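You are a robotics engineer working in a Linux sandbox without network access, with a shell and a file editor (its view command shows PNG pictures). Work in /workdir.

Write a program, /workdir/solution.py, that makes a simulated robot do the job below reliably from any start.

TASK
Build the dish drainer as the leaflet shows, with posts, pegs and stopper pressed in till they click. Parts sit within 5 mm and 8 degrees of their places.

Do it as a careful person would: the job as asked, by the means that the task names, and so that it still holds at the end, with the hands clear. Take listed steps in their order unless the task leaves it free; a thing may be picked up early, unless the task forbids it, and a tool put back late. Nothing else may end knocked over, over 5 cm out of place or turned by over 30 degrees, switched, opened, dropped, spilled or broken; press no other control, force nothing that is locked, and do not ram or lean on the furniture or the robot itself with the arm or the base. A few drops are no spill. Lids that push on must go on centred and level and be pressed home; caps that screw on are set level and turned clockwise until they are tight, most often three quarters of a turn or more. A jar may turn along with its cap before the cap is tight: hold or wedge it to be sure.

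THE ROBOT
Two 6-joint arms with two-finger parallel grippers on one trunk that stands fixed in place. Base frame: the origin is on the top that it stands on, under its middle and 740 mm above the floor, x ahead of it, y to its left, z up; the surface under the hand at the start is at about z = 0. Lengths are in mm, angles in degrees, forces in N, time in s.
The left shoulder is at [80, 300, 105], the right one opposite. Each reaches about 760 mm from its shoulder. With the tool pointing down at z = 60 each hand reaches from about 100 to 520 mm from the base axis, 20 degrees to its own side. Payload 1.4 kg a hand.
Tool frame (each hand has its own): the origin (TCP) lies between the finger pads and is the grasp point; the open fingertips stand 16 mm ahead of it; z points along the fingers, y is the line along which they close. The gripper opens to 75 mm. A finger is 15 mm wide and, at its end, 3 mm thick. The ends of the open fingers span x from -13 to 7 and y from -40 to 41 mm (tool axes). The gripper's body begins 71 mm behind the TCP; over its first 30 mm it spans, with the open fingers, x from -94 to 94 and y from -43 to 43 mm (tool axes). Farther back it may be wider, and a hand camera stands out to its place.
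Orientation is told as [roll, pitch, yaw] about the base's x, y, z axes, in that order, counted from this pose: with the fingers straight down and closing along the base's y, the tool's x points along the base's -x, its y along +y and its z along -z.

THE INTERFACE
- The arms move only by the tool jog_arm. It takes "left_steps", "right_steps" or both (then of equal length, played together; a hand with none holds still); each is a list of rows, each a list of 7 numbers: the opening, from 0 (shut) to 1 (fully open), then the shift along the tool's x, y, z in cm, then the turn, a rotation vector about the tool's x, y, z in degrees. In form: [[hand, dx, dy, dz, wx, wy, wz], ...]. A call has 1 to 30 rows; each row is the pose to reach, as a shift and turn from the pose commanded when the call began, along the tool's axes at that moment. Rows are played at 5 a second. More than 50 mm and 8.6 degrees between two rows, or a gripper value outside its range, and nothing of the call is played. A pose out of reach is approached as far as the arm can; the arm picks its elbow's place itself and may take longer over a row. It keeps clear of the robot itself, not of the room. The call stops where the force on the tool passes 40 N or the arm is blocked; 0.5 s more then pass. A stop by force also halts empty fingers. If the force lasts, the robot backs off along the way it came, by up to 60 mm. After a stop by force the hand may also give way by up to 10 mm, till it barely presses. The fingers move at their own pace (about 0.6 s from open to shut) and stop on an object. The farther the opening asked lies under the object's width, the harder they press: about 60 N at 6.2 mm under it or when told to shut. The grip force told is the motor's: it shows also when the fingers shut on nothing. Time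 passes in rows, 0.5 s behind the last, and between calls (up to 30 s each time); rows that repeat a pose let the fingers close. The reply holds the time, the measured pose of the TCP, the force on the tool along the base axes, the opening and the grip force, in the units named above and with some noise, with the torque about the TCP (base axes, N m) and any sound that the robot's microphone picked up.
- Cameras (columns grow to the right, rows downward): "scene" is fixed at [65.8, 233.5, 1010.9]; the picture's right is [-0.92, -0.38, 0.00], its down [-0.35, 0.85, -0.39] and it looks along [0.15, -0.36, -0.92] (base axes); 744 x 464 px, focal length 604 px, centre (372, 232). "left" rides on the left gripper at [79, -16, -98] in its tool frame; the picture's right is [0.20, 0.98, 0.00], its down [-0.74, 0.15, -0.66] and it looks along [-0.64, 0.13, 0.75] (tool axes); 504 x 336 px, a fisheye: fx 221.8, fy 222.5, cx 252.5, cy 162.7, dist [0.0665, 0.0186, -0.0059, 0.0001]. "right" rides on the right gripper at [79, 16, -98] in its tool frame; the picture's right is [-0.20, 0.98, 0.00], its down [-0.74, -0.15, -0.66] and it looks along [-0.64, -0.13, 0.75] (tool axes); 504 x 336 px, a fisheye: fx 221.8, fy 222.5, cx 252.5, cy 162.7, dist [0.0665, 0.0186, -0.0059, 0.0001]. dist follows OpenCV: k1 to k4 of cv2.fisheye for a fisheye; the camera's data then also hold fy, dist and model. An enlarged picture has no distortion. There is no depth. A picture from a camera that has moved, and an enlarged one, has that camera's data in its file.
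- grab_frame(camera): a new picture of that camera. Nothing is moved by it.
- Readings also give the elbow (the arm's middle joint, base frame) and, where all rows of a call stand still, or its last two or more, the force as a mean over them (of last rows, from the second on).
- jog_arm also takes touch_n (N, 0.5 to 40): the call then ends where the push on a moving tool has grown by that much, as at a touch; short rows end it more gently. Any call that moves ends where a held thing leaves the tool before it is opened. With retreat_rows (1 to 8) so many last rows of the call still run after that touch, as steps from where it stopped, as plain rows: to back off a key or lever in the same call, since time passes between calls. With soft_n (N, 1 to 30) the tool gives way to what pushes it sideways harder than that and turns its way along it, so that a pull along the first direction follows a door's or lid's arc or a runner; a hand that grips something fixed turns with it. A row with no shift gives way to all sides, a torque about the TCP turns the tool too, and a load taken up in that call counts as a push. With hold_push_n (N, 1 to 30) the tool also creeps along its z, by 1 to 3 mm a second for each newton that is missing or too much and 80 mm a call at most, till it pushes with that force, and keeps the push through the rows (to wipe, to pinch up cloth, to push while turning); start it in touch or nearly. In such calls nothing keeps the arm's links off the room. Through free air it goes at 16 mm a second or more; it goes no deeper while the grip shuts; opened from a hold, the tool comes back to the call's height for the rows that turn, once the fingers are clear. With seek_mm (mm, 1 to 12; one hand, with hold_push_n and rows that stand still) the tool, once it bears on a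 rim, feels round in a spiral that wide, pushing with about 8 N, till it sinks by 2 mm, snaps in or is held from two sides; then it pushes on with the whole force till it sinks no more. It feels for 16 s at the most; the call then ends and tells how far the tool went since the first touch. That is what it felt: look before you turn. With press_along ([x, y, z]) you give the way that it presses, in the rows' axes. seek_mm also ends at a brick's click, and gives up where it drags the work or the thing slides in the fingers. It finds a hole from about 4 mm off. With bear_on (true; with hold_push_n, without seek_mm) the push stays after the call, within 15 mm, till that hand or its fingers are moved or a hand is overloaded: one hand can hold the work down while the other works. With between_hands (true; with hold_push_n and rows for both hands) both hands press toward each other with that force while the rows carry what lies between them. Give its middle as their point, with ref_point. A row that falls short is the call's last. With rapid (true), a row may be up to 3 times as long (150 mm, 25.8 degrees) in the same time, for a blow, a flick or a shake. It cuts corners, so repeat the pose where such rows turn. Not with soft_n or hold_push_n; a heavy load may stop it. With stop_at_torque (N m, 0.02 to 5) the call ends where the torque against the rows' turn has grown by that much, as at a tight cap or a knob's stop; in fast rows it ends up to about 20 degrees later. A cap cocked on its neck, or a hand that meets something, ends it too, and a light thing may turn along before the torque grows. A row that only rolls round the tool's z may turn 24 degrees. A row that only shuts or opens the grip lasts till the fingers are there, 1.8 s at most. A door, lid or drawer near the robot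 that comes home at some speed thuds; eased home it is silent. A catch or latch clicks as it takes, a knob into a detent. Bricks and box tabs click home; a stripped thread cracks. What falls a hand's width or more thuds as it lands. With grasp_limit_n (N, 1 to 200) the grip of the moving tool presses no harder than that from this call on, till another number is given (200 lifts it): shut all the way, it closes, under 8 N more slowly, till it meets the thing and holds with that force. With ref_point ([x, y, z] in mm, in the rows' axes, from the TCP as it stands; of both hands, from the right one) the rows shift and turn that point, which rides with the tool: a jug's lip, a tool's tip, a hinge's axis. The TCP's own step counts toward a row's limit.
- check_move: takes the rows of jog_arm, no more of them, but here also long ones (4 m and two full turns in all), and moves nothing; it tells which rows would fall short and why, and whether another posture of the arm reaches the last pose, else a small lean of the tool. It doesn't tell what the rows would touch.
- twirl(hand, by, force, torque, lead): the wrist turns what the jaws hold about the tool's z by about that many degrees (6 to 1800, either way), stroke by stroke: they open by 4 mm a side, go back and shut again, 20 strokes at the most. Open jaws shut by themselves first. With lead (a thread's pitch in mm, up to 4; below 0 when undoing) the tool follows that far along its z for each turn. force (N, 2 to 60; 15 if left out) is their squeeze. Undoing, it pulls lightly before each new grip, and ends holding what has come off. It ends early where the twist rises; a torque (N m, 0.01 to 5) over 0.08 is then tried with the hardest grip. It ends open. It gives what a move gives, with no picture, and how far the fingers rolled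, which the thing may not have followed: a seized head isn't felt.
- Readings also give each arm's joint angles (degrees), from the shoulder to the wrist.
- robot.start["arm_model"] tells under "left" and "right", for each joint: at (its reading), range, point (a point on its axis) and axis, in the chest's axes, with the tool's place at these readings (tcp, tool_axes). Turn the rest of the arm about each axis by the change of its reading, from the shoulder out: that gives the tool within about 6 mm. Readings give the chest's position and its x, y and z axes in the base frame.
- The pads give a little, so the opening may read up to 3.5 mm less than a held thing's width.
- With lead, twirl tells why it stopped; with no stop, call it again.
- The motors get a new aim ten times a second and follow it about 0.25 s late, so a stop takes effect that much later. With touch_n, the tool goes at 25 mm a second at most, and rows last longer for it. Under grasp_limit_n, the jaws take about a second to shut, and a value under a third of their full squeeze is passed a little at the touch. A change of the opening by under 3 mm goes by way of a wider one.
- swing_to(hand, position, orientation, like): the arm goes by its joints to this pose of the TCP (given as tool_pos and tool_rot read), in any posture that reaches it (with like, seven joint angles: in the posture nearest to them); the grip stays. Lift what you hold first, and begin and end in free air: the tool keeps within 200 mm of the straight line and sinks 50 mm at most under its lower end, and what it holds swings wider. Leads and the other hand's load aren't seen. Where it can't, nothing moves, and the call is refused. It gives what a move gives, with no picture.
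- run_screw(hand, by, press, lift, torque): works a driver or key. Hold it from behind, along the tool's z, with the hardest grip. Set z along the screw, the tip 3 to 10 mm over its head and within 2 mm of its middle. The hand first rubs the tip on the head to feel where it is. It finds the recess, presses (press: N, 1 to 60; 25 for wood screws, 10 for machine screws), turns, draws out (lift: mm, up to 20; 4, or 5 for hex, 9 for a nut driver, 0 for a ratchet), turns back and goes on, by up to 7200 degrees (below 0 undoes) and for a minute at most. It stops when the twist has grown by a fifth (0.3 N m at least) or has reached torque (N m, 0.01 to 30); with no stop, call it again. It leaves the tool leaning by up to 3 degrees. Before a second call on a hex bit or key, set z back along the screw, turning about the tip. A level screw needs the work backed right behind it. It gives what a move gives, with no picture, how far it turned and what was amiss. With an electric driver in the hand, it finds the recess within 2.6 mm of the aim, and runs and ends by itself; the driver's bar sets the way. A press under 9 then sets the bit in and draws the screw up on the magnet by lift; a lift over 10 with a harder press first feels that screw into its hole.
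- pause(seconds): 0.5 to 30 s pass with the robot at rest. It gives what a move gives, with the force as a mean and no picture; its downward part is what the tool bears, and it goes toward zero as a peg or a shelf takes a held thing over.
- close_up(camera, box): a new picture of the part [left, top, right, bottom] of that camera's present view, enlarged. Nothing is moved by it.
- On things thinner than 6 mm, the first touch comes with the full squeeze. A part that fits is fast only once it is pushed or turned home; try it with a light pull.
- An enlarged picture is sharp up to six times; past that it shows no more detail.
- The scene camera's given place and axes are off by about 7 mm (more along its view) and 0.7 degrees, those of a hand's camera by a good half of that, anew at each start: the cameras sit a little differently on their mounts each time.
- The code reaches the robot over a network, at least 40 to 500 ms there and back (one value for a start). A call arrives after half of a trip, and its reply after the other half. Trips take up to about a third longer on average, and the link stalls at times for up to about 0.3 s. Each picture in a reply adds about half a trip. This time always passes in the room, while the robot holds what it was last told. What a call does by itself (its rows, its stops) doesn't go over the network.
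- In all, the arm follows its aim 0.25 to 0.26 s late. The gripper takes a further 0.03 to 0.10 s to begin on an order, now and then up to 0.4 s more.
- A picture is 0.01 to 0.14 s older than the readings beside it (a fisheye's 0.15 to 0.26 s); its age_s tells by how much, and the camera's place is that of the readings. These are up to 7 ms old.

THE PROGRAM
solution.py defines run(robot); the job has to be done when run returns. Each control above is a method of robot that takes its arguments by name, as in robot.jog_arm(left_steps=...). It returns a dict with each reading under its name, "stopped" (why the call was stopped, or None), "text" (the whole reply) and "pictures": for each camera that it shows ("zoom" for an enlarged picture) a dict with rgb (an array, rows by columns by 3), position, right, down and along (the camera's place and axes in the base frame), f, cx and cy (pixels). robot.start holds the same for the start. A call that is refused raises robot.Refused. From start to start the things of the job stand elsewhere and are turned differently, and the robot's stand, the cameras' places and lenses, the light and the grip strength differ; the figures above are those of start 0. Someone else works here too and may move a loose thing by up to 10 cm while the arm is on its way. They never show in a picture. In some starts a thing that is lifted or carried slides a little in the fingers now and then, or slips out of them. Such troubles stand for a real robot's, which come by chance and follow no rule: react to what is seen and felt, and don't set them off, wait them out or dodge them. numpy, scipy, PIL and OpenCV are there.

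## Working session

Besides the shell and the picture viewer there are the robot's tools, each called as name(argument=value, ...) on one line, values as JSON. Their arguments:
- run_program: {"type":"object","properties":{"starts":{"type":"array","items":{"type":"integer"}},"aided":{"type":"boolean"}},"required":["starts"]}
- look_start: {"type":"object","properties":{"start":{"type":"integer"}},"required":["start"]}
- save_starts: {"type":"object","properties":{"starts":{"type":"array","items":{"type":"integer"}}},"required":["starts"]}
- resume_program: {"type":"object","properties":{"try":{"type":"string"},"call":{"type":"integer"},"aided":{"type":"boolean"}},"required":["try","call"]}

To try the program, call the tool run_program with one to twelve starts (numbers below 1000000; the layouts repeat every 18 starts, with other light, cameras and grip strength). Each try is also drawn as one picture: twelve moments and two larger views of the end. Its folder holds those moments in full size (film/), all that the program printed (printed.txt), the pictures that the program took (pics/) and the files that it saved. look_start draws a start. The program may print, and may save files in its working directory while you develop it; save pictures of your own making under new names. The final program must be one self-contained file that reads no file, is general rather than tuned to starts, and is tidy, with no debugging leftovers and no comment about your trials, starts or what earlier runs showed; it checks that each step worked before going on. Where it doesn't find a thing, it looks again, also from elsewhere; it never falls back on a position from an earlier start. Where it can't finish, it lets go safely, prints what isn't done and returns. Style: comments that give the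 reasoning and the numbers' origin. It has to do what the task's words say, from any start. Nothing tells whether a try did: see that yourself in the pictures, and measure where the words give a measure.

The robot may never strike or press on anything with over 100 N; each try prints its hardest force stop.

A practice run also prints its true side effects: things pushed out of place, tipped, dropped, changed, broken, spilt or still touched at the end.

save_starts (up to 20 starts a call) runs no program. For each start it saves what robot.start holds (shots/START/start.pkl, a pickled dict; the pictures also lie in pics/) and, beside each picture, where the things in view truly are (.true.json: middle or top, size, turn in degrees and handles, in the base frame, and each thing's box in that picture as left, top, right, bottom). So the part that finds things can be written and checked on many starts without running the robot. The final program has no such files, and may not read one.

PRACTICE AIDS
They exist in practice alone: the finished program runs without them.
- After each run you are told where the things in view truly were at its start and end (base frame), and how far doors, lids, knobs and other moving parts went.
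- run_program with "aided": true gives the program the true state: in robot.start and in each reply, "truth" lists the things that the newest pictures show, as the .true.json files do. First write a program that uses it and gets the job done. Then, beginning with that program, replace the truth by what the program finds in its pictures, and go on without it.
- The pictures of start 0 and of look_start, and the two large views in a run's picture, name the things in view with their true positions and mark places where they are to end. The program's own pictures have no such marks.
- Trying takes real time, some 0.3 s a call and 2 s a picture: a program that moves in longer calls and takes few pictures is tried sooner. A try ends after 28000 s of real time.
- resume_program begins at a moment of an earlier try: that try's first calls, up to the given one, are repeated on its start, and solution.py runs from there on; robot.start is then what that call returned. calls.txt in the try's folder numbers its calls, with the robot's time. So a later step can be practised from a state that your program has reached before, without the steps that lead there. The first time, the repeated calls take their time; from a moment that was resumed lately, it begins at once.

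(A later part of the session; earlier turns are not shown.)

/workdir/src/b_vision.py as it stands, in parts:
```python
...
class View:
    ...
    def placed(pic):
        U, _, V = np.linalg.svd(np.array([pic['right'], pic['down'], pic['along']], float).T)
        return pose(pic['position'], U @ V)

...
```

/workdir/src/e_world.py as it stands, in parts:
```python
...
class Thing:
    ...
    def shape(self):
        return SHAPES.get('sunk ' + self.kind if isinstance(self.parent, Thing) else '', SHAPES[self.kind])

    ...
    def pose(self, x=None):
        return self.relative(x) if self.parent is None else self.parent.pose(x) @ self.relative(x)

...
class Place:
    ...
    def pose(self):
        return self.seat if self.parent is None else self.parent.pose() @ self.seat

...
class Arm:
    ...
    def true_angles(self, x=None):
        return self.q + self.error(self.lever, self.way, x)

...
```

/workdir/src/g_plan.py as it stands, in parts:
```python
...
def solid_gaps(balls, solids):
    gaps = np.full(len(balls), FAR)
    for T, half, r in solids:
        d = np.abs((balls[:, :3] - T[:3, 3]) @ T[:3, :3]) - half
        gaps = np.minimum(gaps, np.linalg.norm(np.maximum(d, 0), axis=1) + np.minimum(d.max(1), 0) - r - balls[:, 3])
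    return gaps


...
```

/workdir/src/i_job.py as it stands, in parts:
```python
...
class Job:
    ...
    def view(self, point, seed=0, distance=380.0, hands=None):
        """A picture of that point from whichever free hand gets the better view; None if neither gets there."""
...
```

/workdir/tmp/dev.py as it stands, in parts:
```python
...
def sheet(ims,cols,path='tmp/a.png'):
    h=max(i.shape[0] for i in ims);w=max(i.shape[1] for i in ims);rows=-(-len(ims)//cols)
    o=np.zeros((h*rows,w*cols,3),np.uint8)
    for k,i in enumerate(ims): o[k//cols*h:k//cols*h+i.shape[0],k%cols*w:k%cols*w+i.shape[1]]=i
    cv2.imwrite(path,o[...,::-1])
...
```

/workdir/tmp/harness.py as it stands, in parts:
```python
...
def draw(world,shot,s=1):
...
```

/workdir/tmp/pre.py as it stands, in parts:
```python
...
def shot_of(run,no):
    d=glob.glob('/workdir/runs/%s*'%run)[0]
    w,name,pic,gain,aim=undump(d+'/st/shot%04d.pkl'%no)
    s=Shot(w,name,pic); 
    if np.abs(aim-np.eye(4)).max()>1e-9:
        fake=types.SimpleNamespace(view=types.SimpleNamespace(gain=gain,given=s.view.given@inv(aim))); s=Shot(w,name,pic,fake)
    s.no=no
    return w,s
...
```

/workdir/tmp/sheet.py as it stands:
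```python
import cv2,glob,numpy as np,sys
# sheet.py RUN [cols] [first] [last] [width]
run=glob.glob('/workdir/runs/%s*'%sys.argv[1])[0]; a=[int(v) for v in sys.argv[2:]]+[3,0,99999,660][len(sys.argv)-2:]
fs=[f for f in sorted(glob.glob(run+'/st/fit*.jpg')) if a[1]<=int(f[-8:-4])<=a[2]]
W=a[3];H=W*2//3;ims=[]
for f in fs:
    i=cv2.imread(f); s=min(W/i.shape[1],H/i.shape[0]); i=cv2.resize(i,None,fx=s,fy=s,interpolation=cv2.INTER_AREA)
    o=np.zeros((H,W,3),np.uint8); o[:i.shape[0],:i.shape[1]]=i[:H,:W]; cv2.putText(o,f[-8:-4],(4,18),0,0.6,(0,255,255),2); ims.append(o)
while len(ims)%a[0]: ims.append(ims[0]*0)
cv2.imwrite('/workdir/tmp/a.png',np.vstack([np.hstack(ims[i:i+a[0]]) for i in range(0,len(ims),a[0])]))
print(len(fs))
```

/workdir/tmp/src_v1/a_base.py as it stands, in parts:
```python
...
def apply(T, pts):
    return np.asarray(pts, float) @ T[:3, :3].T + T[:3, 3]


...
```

View /workdir/start0/pics/000_scene.png

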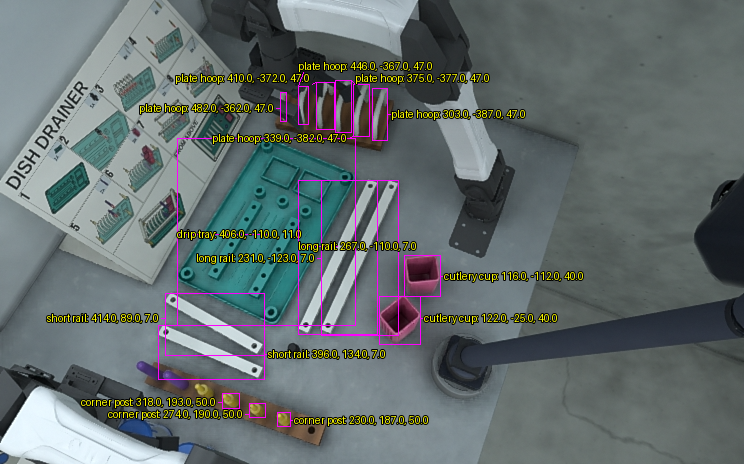

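```bash
cd /workdir; grep -n "" runs/017_start7/log.txt | awk -F'[][ ]' '$2>=178' | cut -c1-260 | head -120; python3 tmp/sheet.py 017 3 178 215 660; cat tmp/dev.py | head -120
```

```text
316:[178 607]   see left tray 0.72 229 [ 1.07 -0.44  1.26  0.16 -0.16 -0.19] [ 393.08 -214.58   -1.16] True
317:[178 607]   see left post 1.0 55 [ 0.17 -0.26  0.29 -0.28  0.5   0.03] [297.85 -79.79   5.97] True
318:[178 607]  seated [ 0.13 -0.12  0.11 -0.27  0.47  0.  ]
319:[178 607] MARK done 10 post
320:[178 609] PLAN long rail left 2.0365847858236448 [-101.      0.     20.56] [ 0.41  0.   -0.91]
321:[178 609]   route 3 0.0 18.1 [18.11 19.54]
322:[179 615]    lag [ 0.05 -0.2   0.17  0.06 -0.23 -0.  ] [-1.  1.  1. -1.  1.  1.] band [0.04 0.21 0.06 0.24 0.27 0.45] bias [-0.04 -0.07 -0.15  0.08 -0.06 -0.02] [-0.2  4.4 -1.3]
323:[180 616]   see left long rail 0.93 124 [-3.67  0.58  1.91 -0.08  0.14 -0.45] [ 173.28 -212.15    0.14] True
324:[180 617]  pre [-3.19  1.17 -0.63 -0.07 -0.05  0.33]
325:[181 620]    lag [-0.05  0.11  0.06 -0.47  0.19  0.4 ] [-1.  1.  1. -1. -1. -1.] band [0.05 0.23 0.07 0.34 0.24 0.37] bias [-0.06 -0.03 -0.13 -0.09  0.01  0.12] [0.6 1.1 1.6]
326:[181 620]  at [-0.76 -0.43  1.31  0.18 -0.22  0.45] [0.6 1.1 1.6]
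327:[182 621]  shut 16.8 [-0.88 -0.37  1.29  0.16 -0.17  0.39] [0.9 0.4 1.4]
328:[183 623] MARK held 16
329:[183 623]  put cost [0.12]
330:[183 623]   route 3 0.0 10.1 [21.39 10.14]
331:[184 631]    lag [ 0.36  0.18 -0.64 -0.73 -2.39 -2.32] [ 1.  1. -1.  1.  1.  1.] band [0.05 0.23 0.07 0.34 0.24 0.37] bias [-0.06 -0.03 -0.13 -0.09  0.01  0.12] [-5.4  4.2 -5.6]
332:[185 633]   see left long rail 1.0 31 [ 0.49 -2.93  1.   -1.41  0.84 -1.48] [ 292.11 -222.1   103.77] True
333:[185 633]   see left tray 0.87 300 [-3.08  3.81  0.82 -0.04  0.    0.45] [ 395.44 -211.47   -1.34] True
334:[185 633]  tips [[0.6, -35.5, 41.6], [1.9, -9.0, 45.2]]
335:[186 638]    lag [ 0.47 -0.02  0.29 -0.99 -3.49 -2.96] [ 1. -1.  1. -1.  1.  1.] band [0.15 0.24 0.13 0.45 0.12 0.25] bias [ 0.11 -0.04 -0.03 -0.29 -0.19 -0.08] [-2.9 -2.4 -0.8]
336:[186 638]  aim  [[1.9, -28.5, 40.1], [2.7, -7.5, 35.7]]
337:[187 640]   see left long rail 0.97 30 [-0.06 -0.28 -0.14  0.    0.11 -0.16] [ 294.17 -223.29   97.02] True
338:[187 640]   see left tray 0.85 294 [-1.12  1.25  0.13  0.04  0.08  0.13] [ 395.75 -211.05   -1.34] True
339:[187 640]  tips [[2.2, -31.6, 39.4], [3.2, -8.5, 35.2]]
340:[188 643]    lag [ 0.17  0.4  -0.72 -0.1  -3.95 -2.98] [ 1. -1.  1. -1.  1.  1.] band [0.15 0.24 0.13 0.45 0.12 0.25] bias [ 0.11 -0.04 -0.03 -0.29 -0.19 -0.08] [ 0.1 -7.6  1.8]
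341:[188 643]  aim  [[1.8, -29.8, 40.5], [2.6, -8.2, 34.3]]
342:[189 645]   see left long rail 0.94 31 [-0.08 -0.34 -0.2  -0.13  0.19 -0.18] [ 294.87 -222.62   96.3 ] True
343:[189 645]   see left tray 0.86 297 [-0.72  0.13 -0.11  0.04  0.08  0.04] [ 395.69 -210.84   -1.34] True
344:[189 645]  tips [[1.7, -29.8, 39.7], [2.6, -7.5, 33.9]]
345:[190 649]    lag [ 0.29  0.25 -0.51 -0.11 -3.58 -3.04] [ 1. -1.  1. -1.  1.  1.] band [0.15 0.24 0.13 0.45 0.12 0.25] bias [ 0.11 -0.04 -0.03 -0.29 -0.19 -0.08] [-0.9 -5.8  1.6]
346:[190 649]  aim  [[2.3, -29.6, 39.6], [3.2, -7.8, 34.1]]
347:[191 651]   see left long rail 0.97 30 [-0.01 -0.03 -0.11  0.    0.13 -0.11] [ 295.44 -223.15   96.07] True
348:[191 651]   see left tray 0.87 300 [-0.28  0.03  0.17  0.02  0.04  0.03] [ 395.66 -210.78   -1.35] True
349:[191 651]  tips [[2.2, -29.1, 38.9], [3.1, -6.9, 33.7]]
350:[192 655]    lag [ 0.1  -0.26  0.45 -0.88 -3.74 -3.04] [ 1. -1.  1. -1.  1.  1.] band [0.15 0.24 0.13 0.45 0.12 0.25] bias [ 0.11 -0.04 -0.03 -0.29 -0.19 -0.08] [-1.2 -5.6  0.9]
351:[192 655]  aim  [[2.5, -28.1, 39.4], [3.3, -6.8, 34.7]]
352:[193 657]   see left long rail 0.97 30 [ 0.04  0.04  0.04  0.02  0.13 -0.18] [ 296.52 -222.8    96.64] True
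353:[193 657]   see left tray 0.86 292 [-0.25  0.13  0.19  0.04  0.03  0.01] [ 395.64 -210.72   -1.34] True
354:[193 657]  tips [[2.0, -27.7, 39.2], [2.9, -6.1, 34.5]]
355:[194 662]    lag [ 0.07  0.63  0.08 -0.71 -3.99 -3.31] [ 0. -1.  1. -1. -1. -1.] band [0.15 0.24 0.13 0.45 0.12 0.25] bias [ 0.11 -0.04 -0.03 -0.29 -0.19 -0.08] [-1.  -3.8  7.8]
356:[195 663]   see left long rail 0.97 30 [ 0.15  0.03  0.14 -0.03  0.25 -0.13] [ 296.13 -222.53   92.95] True
357:[195 663]   see left tray 0.8 283 [-0.68 -0.47 -1.23 -0.14  0.13  0.01] [ 395.73 -210.84   -1.35] True
358:[195 664]  half [[1.9, -28.3, 38.6], [2.9, -5.6, 30.0]] [-1.  -3.8  7.8]
359:[196 668]    lag [ 0.15  1.56  0.72 -0.17 -2.77 -2.03] [-1.  1.  1. -1. -1. -1.] band [0.15 0.24 0.13 0.45 0.12 0.25] bias [ 0.11 -0.04 -0.03 -0.29 -0.19 -0.08] [-3.   4.7 25.6]
360:[197 669]   WIDER long rail 0.14 4
361:[197 669]   see left long rail 0.96 26 [ -3.2    1.05 -14.23   0.33   8.66   0.73] [ 303.14 -223.86   67.95] True
362:[197 670]   WIDER tray 0.16 56
363:[197 670]   see left tray 0.68 271 [ -2.89  -0.91 -10.33  -0.6    0.85   0.05] [ 395.14 -209.    -10.35] True
364:[197 670]  in [[4.9, -16.2, 5.2], [6.2, -4.5, 30.2]] [-3.   4.7 25.6] False
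365:[199 675]    lag [ 0.07 -0.32  0.1  -1.29  0.68 -0.08] [-0.  1. -1.  1. -0. -0.] band [0.15 0.24 0.13 0.45 0.12 0.25] bias [ 0.11 -0.04 -0.03 -0.29 -0.19 -0.08] [-2.8  3.9 -5.5]
366:[200 677]   see left long rail 0.97 29 [-0.19 -1.02 -1.87 -0.48  1.17 -0.36] [ 300.46 -220.66   97.63] True
367:[200 677]   see left tray 0.79 241 [ 4.9   0.91  7.61  0.67 -0.7   0.2 ] [ 394.61 -211.54   -7.1 ] True
368:[200 677]  tips [[-4.2, -20.7, 21.1], [-1.4, -5.5, 58.6]]
369:[201 682]    lag [-0.19 -0.13  0.39 -1.84  0.75 -0.04] [ 1.  1.  1. -1.  1.  1.] band [0.11 0.21 0.21 0.57 0.24 0.24] bias [ 0.04 -0.09  0.11 -0.49  0.01 -0.1 ] [-1.   1.5  2.1]
370:[201 682]  aim  [[-5.6, 2.7, 30.3], [-5.6, 0.5, 36.2]]
371:[202 683]   see left long rail 0.95 20 [-0.01  0.08 -0.06  0.03  0.12  0.08] [ 313.97 -213.95   86.23] True
372:[202 684]   see left tray 0.69 229 [ 6.   -1.98  3.96  0.12 -0.75  0.3 ] [ 393.68 -214.12   -6.76] True
373:[202 684]  tips [[-11.5, 5.1, 23.3], [-11.3, 3.5, 33.4]]
374:[203 688]    lag [-0.11  0.05 -0.19 -1.14  0.53  0.44] [ 1.  1.  1. -1.  1.  1.] band [0.09 0.22 0.17 0.68 0.34 0.33] bias [ 0.   -0.07  0.04 -0.69  0.2   0.05] [0.2 0.2 0.9]
375:[203 688]  aim  [[-5.3, 0.9, 28.2], [-5.3, -2.1, 33.8]]
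376:[204 689]   see left long rail 0.91 21 [-0.04 -0.   -0.    0.01  0.05  0.04] [ 311.19 -217.22   86.01] True
377:[204 690]   WIDER tray 0.52 176
378:[204 690]   see left tray 0.78 258 [ 6.02 -0.7   2.23 -0.26 -0.03  1.26] [ 393.59 -220.02   -4.75] True
379:[204 690]  tips [[-13.6, -0.6, 26.2], [-13.6, 2.2, 31.4]]
380:[205 694]    lag [-0.02  0.08 -0.23  0.42  0.03  0.25] [ 1.  1.  1. -1.  1.  1.] band [0.08 0.24 0.13 0.6  0.35 0.38] bias [-0.   -0.04 -0.04 -0.54  0.21  0.14] [-0.8  0.4  1.5]
381:[205 694]  aim  [[0.7, 0.7, 36.5], [0.7, -0.4, 35.0]]
382:[206 696]   see left long rail 0.95 19 [-0.05 -0.01  0.01  0.01  0.05  0.04] [ 313.38 -230.75   92.87] True
383:[206 696]   see left tray 0.76 255 [ 2.47  0.64  0.26  0.08 -0.2   0.47] [ 394.13 -221.07   -4.98] True
384:[206 697]  tips [[-2.2, 0.8, 36.1], [-2.2, 0.9, 35.2]]
385:[207 700]    lag [-0.12 -0.1   0.26 -0.02 -0.15  0.13] [ 1.  1.  1. -1.  1.  1.] band [0.06 0.22 0.18 0.6  0.32 0.41] bias [-0.04 -0.07  0.05 -0.55  0.15  0.19] [-0.3  0.3  0.7]
386:[207 700]  aim  [[0.8, 1.2, 36.9], [0.8, 0.4, 35.8]]
387:[208 701]   see left long rail 0.95 19 [-0.08 -0.04  0.04 -0.03  0.02  0.02] [ 314.17 -232.06   92.99] True
388:[208 701]   see left tray 0.8 266 [ 0.99  0.71  0.02  0.04 -0.    0.29] [ 394.49 -221.4    -5.13] True
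389:[208 701]  tips [[-0.9, 1.2, 37.1], [-0.9, 0.9, 35.6]]
390:[209 704]    lag [ 0.07  0.34  0.35  0.5  -0.02  0.15] [-1.  1.  1. -1. -1. -1.] band [0.06 0.22 0.18 0.6  0.32 0.41] bias [-0.04 -0.07  0.05 -0.55  0.15  0.19] [ 1.1 -0.3 11.3]
391:[210 706]   see left long rail 0.95 19 [-0.04  0.04 -0.09 -0.01  0.08  0.05] [ 314.15 -235.97   89.76] True
392:[210 706]   see left tray 0.82 278 [ 1.28 -2.15 -0.96 -0.12  0.12  0.05] [ 394.49 -221.99   -5.32] True
393:[210 706]  half [[2.2, 3.1, 37.2], [2.2, 2.5, 30.8]] [ 1.1 -0.3 11.3]
394:[211 711]    lag [-0.   -0.   -0.14  2.68 -0.27  0.4 ] [-1.  1.  1. -1. -1. -0.] band [0.06 0.22 0.15 0.49 0.37 0.41] bias [-0.04 -0.08  0.   -0.35  0.06  0.19] [-1.6  1.7 -0.9]
395:[212 712]   WIDER long rail 0.0 0
396:[212 712]   see left long rail 0.53 9 [ 0.11 -0.22 -4.23 -0.61  0.49  0.58] [ 317.57 -242.3    64.71] False
397:[212 712]   WIDER tray 0.49 186
398:[212 712]   see left tray 0.76 291 [-6.89 -1.74 -0.1   0.02  0.29 -0.99] [ 391.89 -215.47   -5.28] True
399:[212 712]  in [[17.3, 8.7, 15.5], [17.6, 2.7, 2.2]] [-1.6  1.7 -0.9] False
400:[214 716]    lag [ 0.2   0.09 -0.38  0.38  0.47 -0.01] [-0. -1. -1.  1. -0. -0.] band [0.06 0.2  0.23 0.57 0.37 0.41] bias [-0.04 -0.04 -0.13 -0.21  0.06  0.19] [ 1.8 -1.4 -2.5]
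401:[215 718]   see left long rail 0.43 10 [-0.43 -0.37 -7.6   0.46  1.65  0.31] [ 317.29 -243.02  105.3 ] False
402:[215 718]   see left tray 0.89 277 [ 0.63  0.62  3.    0.14 -0.38 -0.08] [ 392.01 -215.09   -3.98] True
403:[215 718]  tips [[17.6, 8.0, 52.1], [17.9, 1.5, 40.9]]
404:[216 722]    lag [-0.11  0.15  0.11  1.88 -0.34  0.06] [ 1.  1.  1. -1.  1.  1.] band [0.04 0.23 0.25 0.45 0.31 0.42] bias [-0.08  0.01 -0.09 -0.01 -0.06  0.21] [ 0.9 -0.8  2.8]
405:[216 722]  aim  [[7.1, 3.0, 49.6], [7.3, 3.1, 39.2]]
406:[217 724]   see left long rail 0.82 9 [ -2.97   1.77 -19.64   0.44  11.11   0.85] [ 314.73 -231.34  101.88] False
407:[217 724]   see left tray 0.86 295 [-0.41 -0.93 -1.61 -0.21  0.06  0.02] [ 391.79 -215.26   -4.41] True
408:[217 724]  tips [[6.7, 4.4, 51.5], [6.9, 4.5, 40.1]]
409:[218 728]    lag [ 0.07  0.05  0.27  2.09 -0.12  0.31] [ 1.  1.  1. -1.  1.  1.] band [0.05 0.24 0.31 0.34 0.28 0.48] bias [-0.06  0.03  0.01  0.19 -0.1   0.32] [ 0.  -0.5  3.9]
410:[218 728]  aim  [[8.1, 3.9, 49.4], [8.3, 3.0, 39.0]]
411:[219 729]   WIDER long rail 0.24 9
412:[219 729]   see left long rail 0.52 13 [ -0.61  -2.25 -11.92  -0.67   3.12  -0.37] [ 312.14 -232.94   89.74] True
413:[219 729]   see left tray 0.84 280 [-0.27 -0.94 -0.98 -0.1   0.05 -0.02] [ 391.56 -215.34   -4.59] True
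414:[219 730]  tips [[8.0, 1.8, 31.8], [8.1, 2.3, 35.2]]
415:[220 734]    lag [ 0.02 -0.07 -0.04 -0.02  0.45 -0.2 ] [ 1.  1.  1. -1.  1.  1.] band [0.06 0.22 0.3  0.34 0.37 0.44] bias [-0.05  0.   -0.01  0.18  0.06  0.25] [-0.8  1.1  2.2]
416:[220 734]  aim  [[-1.0, 0.3, 32.1], [-1.0, 0.2, 33.7]]
417:[221 735]   see left long rail 0.58 14 [-5.08 -0.7   0.73  0.01  0.57 -0.05] [ 309.46 -218.61   90.84] True
418:[221 735]   see left tray 0.83 271 [ 0.4  -0.46 -0.48 -0.09 -0.08 -0.01] [ 391.57 -215.69   -4.62] True
419:[221 736]  tips [[-7.0, 0.9, 32.2], [-7.0, 0.7, 36.2]]
420:[222 739]    lag [-0.1   0.02 -0.35  0.13  0.09 -0.16] [ 1.  1.  1. -1.  1.  1.] band [0.04 0.23 0.23 0.31 0.39 0.41] bias [-0.09  0.01 -0.13  0.23  0.09  0.19] [-2.5  3.6 -1.3]
421:[222 739]  aim  [[-1.7, 0.4, 31.9], [-1.7, 0.3, 33.2]]
422:[223 741]   see left long rail 0.57 13 [-0.03 -0.16 -0.46 -0.09  0.16 -0.07] [ 310.49 -223.12   88.96] True
423:[223 741]   see left tray 0.84 271 [ 0.1   0.1  -0.03 -0.02 -0.05  0.03] [ 391.62 -215.74   -4.62] True
424:[223 741]  tips [[-2.4, 0.9, 31.0], [-2.4, 0.9, 33.0]]
425:[224 745]    lag [ 0.   -0.03 -0.01  0.99 -0.06  0.05] [-1.  1.  1. -1.  1. -1.] band [0.03 0.22 0.23 0.2  0.38 0.4 ] bias [-0.08 -0.   -0.14  0.43  0.07  0.21] [ 1.7 -0.7  2.3]
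426:[225 747]   see left long rail 0.52 13 [-0.02 -0.08 -0.46 -0.04  0.16 -0.04] [ 310.88 -228.78   83.8 ] True
427:[225 747]   see left tray 0.84 272 [ 0.03 -0.37 -0.31 -0.01  0.02  0.01] [ 391.57 -215.84   -4.62] True
428:[225 747]  half [[3.3, 0.7, 29.0], [3.3, 1.4, 25.3]] [ 1.7 -0.7  2.3]
429:[226 752]    lag [ 0.24  1.05  0.37  2.61 -0.2   0.36] [-0.  1.  1. -1. -1. -1.] band [0.03 0.22 0.23 0.2  0.38 0.4 ] bias [-0.08 -0.   -0.14  0.43  0.07  0.21] [-2.7  4.8 16. ]
430:[227 753]   WIDER long rail 0.28 5
431:[227 753]   see left long rail 0.65 11 [-1.93 -0.78 -9.23 -0.63  4.23 -0.22] [ 313.4  -238.07   69.71] True
432:[227 753]   see left tray 0.76 269 [-1.55 -0.88 -4.01 -0.23  0.38  0.1 ] [ 392.11 -216.79   -4.58] True
433:[227 754]  in [[13.9, 2.2, 15.8], [13.9, 3.7, 17.0]] [-2.7  4.8 16. ] False
434:[229 759]    lag [-0.03 -0.06  0.   -0.2  -0.15 -0.02] [-0. -1. -1.  1. -0. -0.] band [0.03 0.23 0.22 0.16 0.38 0.4 ] bias [-0.08 -0.02 -0.14  0.36  0.07  0.21] [-0.5 -0.6 -3.4]
435:[230 761]   see left long rail 0.7 19 [-3.57  1.    0.95  0.24 -0.45  0.52] [ 314.81 -236.27   99.15] True
17
import pickle,os,sys,glob,json
np.set_printoptions(precision=2,suppress=True,linewidth=200)
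def overlay(view,body,T,others=(),blocked=None,s=2,img=None,col=None):
    X,tan,kind=edge_points(view,body,T,others,blocked)
    if img is None: img=cv2.resize(view.rgb,None,fx=s,fy=s,interpolation=cv2.INTER_CUBIC)
    if len(X)==0: return img
    uv,n=edge_pixels(view,T,X,tan); off,p=find_edges(view,uv,n,kind,2)
    for a,o,pp in zip(uv,off,p):
        c=col or ((0,255,0) if abs(o)<0.9 and pp>0.03 else (255,0,0))
        cv2.circle(img,tuple(np.round(((a+0.5)*s-0.5)*16).astype(int)),12,c,-1,cv2.LINE_AA,4)
    return img
def sheet(ims,cols,path='tmp/a.png'):
    h=max(i.shape[0] for i in ims);w=max(i.shape[1] for i in ims);rows=-(-len(ims)//cols)
    o=np.zeros((h*rows,w*cols,3),np.uint8)
    for k,i in enumerate(ims): o[k//cols*h:k//cols*h+i.shape[0],k%cols*w:k%cols*w+i.shape[1]]=i
    cv2.imwrite(path,o[...,::-1])
from scipy.spatial import cKDTree
def fit_params(build,P,free,obs,iters=(6,5,4,3,2,2,2),stiff=0.05,verbose=True):
    """obs: list of dict(view,T,blocked,others?,cov?)"""
    P00=dict(P);P=dict(P)
    for reach in iters:
        cache={}
        H=np.eye(len(free))*stiff; g=np.array([P00[k]-P[k] for k in free],float)*stiff; keep=[]; hits=[]
        for o in obs:
            key=o.get('key')
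            if key not in cache:
                a=() if key is None else (key,)
                cache[key]=build(P,*a),[build({**P,k:P[k]+0.2},*a) for k in free]
            B,Bs=cache[key]
            v=o['view'];T=o['T']; px=max(v.f[0]/450,1.0) if v.dist is None else 1.0
            X,tan,kind=edge_points(v,B,T,o.get('others',()),o.get('blocked'),most=3000)
            if len(X)<10: continue
            uv,n=edge_pixels(v,T,X,tan); off,pw=find_edges(v,uv,n,kind,reach*px)
            J=np.einsum('ni,nij->nj',n,pixel_rates(v,T,X))
            def dist(Bk):
                X2,t2,k2=edge_points(v,Bk,T,(),None,spacing=0.8,most=10**6)
                u2,n2=edge_pixels(v,T,X2,t2)
                d,i=cKDTree(np.c_[u2,n2*4]).query(np.c_[uv,n*4])
                return ((u2[i]-uv)*n2[i]).sum(1),d
            d0,_=dist(B); D=[dist(Bk) for Bk in Bs]
            K=np.stack([(d-d0)/0.2 for d,_ in D],1); bad=np.max([e for _,e in D],0)>2.5*px+0.5
            w=soft(pw,0.015,0.07)/(1+(off/(0.4*reach*px))**2)**2/px**2*~bad*o.get('w',1)
            c=o.get('cov',spread(30,10)); hold=np.linalg.inv(c+1e-12*np.eye(6)); back=twist(T,o.get('prior',T))
            A=np.linalg.inv(J.T@(J*w[:,None])+hold); Bm=J.T@(K*w[:,None]); b=J.T@(w*off)+hold@back
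            H+=K.T@(K*w[:,None])-Bm.T@A@Bm; g+=K.T@(w*off)-Bm.T@A@b; keep.append((o,A,Bm,b))
            hits.append([(np.abs(off)<0.9*px).mean(),np.sqrt((w*off**2).sum()/w.sum())/px])
        dp=np.linalg.solve(H,g)
        for o,A,Bm,b in keep: o['T']=nudged(o['T'],A@(b-Bm@dp))
        for k,d in zip(free,dp): P[k]+=d
        if verbose: print(reach,np.mean(hits,0),np.abs(dp).max())
    sd=np.sqrt(np.diag(np.linalg.inv(H)))
    print(' '.join('%s=%.2f(%.2f)'%(k,P[k],s) for k,s in zip(free,sd)))
    return P
def log(*a): print(*a)
def draw(world,shot,s=1):
    im=cv2.resize(np.ascontiguousarray(shot.view.rgb),None,fx=s,fy=s,interpolation=cv2.INTER_CUBIC); back=inv(shot.pose())
    for t in world.known():
        T=back@t.pose()
        if T[2,3]>10: overlay(shot.view,Body(t.shape),T,world.hiding(shot,T,extent(t.shape),[t]),shot.blocked,s,im)
    for j in world.jars:
        cv2.polylines(im,[(shot.pixels(ring(28,j[2],at=j[:2]))*s).astype(np.int32)],True,(255,255,0))
    if world.wall: cv2.polylines(im,[(shot.pixels(np.linspace([-100,world.wall,0],[650,world.wall,0],20))*s).astype(np.int32)],False,(255,255,0))
    return im
```

View /workdir/tmp/a.png

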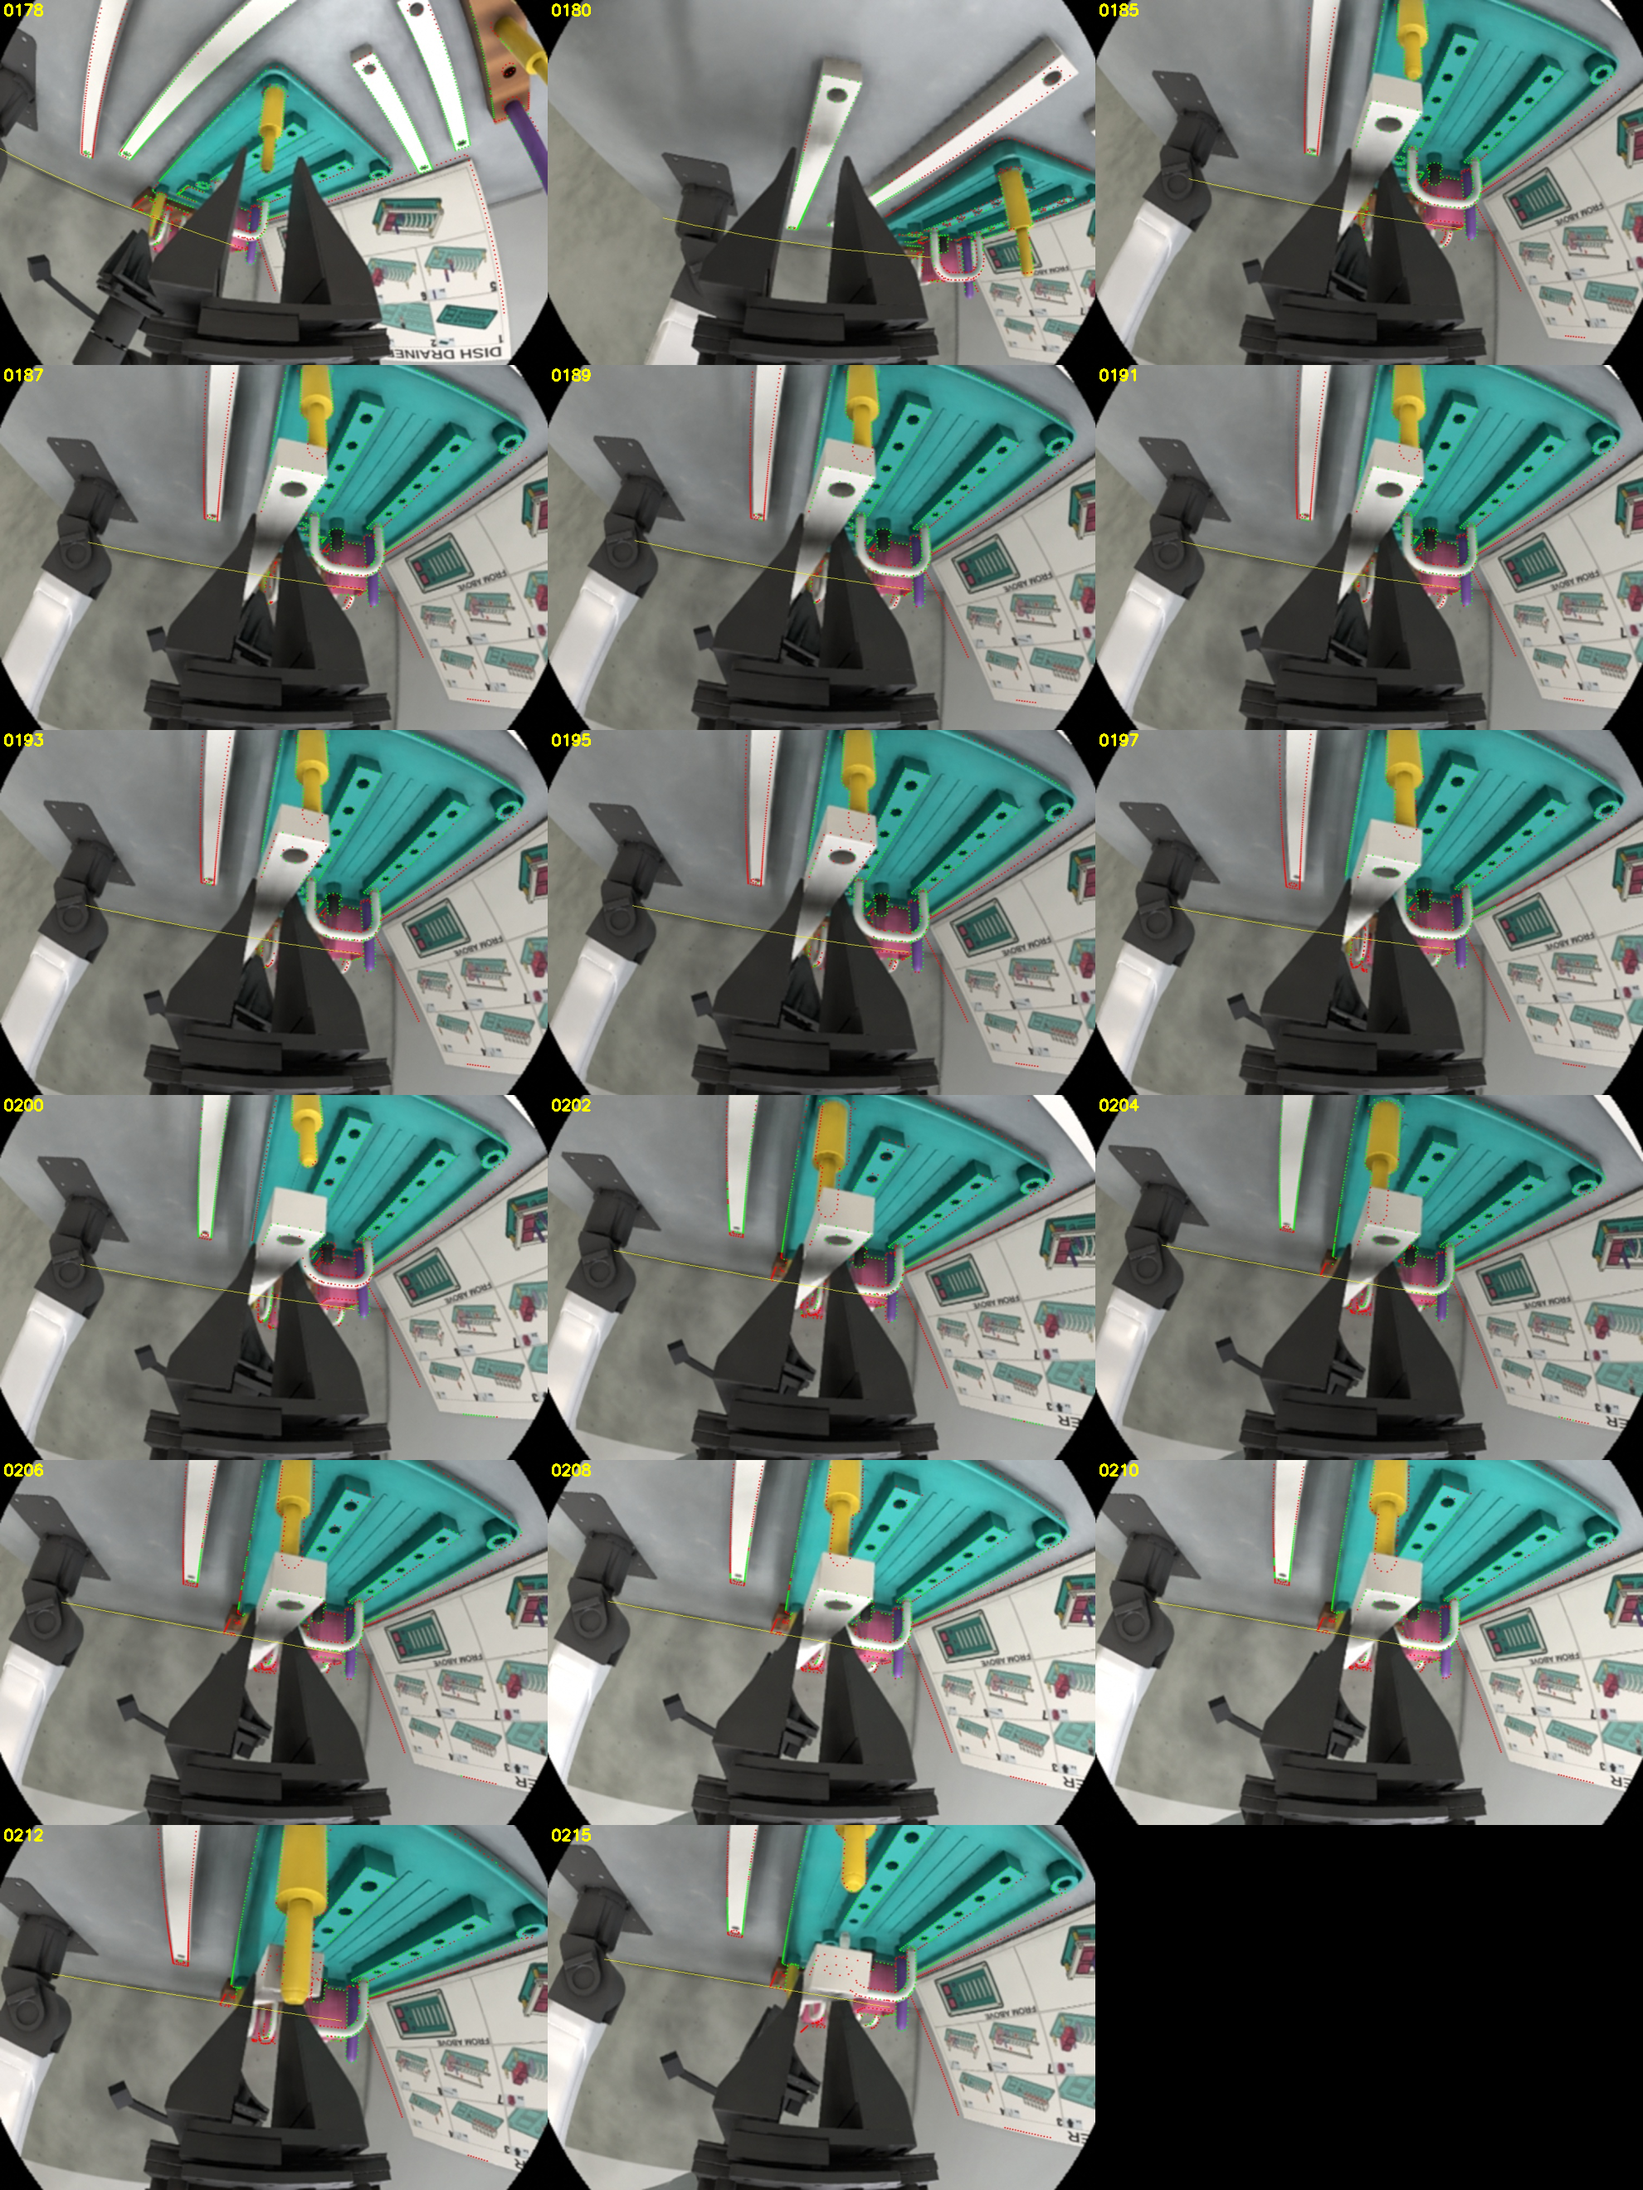

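```bash
cd /workdir; cat > tmp/q.py <<'E'
exec(open('/workdir/tmp/pre.py').read())
for no in (185,187,195,200,202):
    w,s=shot_of('017',no)
    r=w.arms['right']; l=w.arms['left']; part=l.held
    print(no,'right tcp',r.pose()[:3,3],np.degrees(r.q),'rail ends',apply(part.pose(),[[154,0,7],[-154,0,7]]).round().tolist())
    balls=np.vstack(r.balls(r.true_angles(),r.opening))
    print('  gap',solid_gaps(balls,placed(part.kind,part.pose())).min())
E
python3 tmp/q.py; ls runs/017_start7/film runs/017_start7; grep -n "" runs/017_start7/calls.txt | sed -n 176,190p | cut -c1-200
```

```text
185 right tcp [ 308.09 -354.66  104.76] [-14.91 -13.42 107.19  66.29  -2.73  -5.84] rail ends [[300.0, -375.0, 110.0], [290.0, -68.0, 110.0]]
  gap -7.875326029406386
187 right tcp [ 311.29 -355.95  105.6 ] [-14.98 -13.43 107.16  65.5   -2.37  -5.97] rail ends [[298.0, -377.0, 106.0], [292.0, -69.0, 102.0]]
  gap -8.006328615173102
195 right tcp [ 311.12 -356.18  105.94] [-14.94 -13.32 107.    65.74  -2.24  -5.93] rail ends [[299.0, -376.0, 104.0], [293.0, -68.0, 96.0]]
  gap -7.418837158199803
200 right tcp [ 301.75 -355.4   103.93] [-14.97 -13.38 107.12  67.87  -1.99  -5.95] rail ends [[309.0, -375.0, 90.0], [293.0, -69.0, 124.0]]
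  gap -6.788802258155581
202 right tcp [ 301.45 -356.41  103.89] [-15.   -13.44 107.17  67.82  -1.4   -5.98] rail ends [[330.0, -367.0, 89.0], [297.0, -61.0, 98.0]]
  gap 2.999695870329541
runs/017_start7:
calls.txt
film
film.png
log.txt
pics
printed.txt
rec.pkl
solution.py
st

runs/017_start7/film:
00_0s.png
01_15s.png
02_51s.png
03_80s.png
04_107s.png
05_137s.png
06_166s.png
07_215s.png
08_269s.png
09_358s.png
10_448s.png
11_552s.png
176:176 445.3 s swing_to
177:177 448.1 s jog_arm
178:178 448.1 s grab_frame
179:179 455.4 s jog_arm
180:180 455.5 s grab_frame
181:181 458.7 s jog_arm
182:182 459.9 s jog_arm
183:183 461.1 s jog_arm
184:184 466.3 s jog_arm
185:185 466.4 s grab_frame
186:186 469.6 s jog_arm
187:187 469.6 s grab_frame
188:188 472.6 s jog_arm
189:189 472.6 s grab_frame
190:190 475.5 s jog_arm
```

```bash
cd /workdir
cat > tmp/q.py <<'E'
exec(open('/workdir/tmp/pre.py').read())
ims=[]
for no in (24,25,29,32,66,67,71,75,94,95,99,102,141,142,146,149):
    w,s=shot_of('017',no)
    im=draw(w,s,1); k=min(480/im.shape[1],400/im.shape[0]); im=cv2.resize(im,None,fx=k,fy=k,interpolation=cv2.INTER_AREA)
    cv2.putText(im,str(no),(4,18),0,0.6,(255,255,0),2); ims.append(im); print(no,s.view.rgb.shape,s.view.f)
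sheet(ims,4)
E
python3 tmp/q.py
```

```text
24 (336, 504, 3) [221.8 222.5]
25 (504, 504, 3) [1477.3 1477.3]
29 (504, 504, 3) [1039.9 1039.9]
32 (504, 504, 3) [1044.5 1044.5]
66 (336, 504, 3) [221.8 222.5]
67 (504, 504, 3) [675.9 675.9]
71 (504, 504, 3) [641.4 641.4]
75 (504, 504, 3) [594.3 594.3]
94 (336, 504, 3) [221.8 222.5]
95 (504, 504, 3) [644.5 644.5]
99 (504, 504, 3) [664.3 664.3]
102 (504, 504, 3) [647.6 647.6]
141 (336, 504, 3) [221.8 222.5]
142 (504, 504, 3) [745.1 745.1]
146 (504, 504, 3) [903.6 903.6]
149 (504, 504, 3) [784.1 784.1]
```

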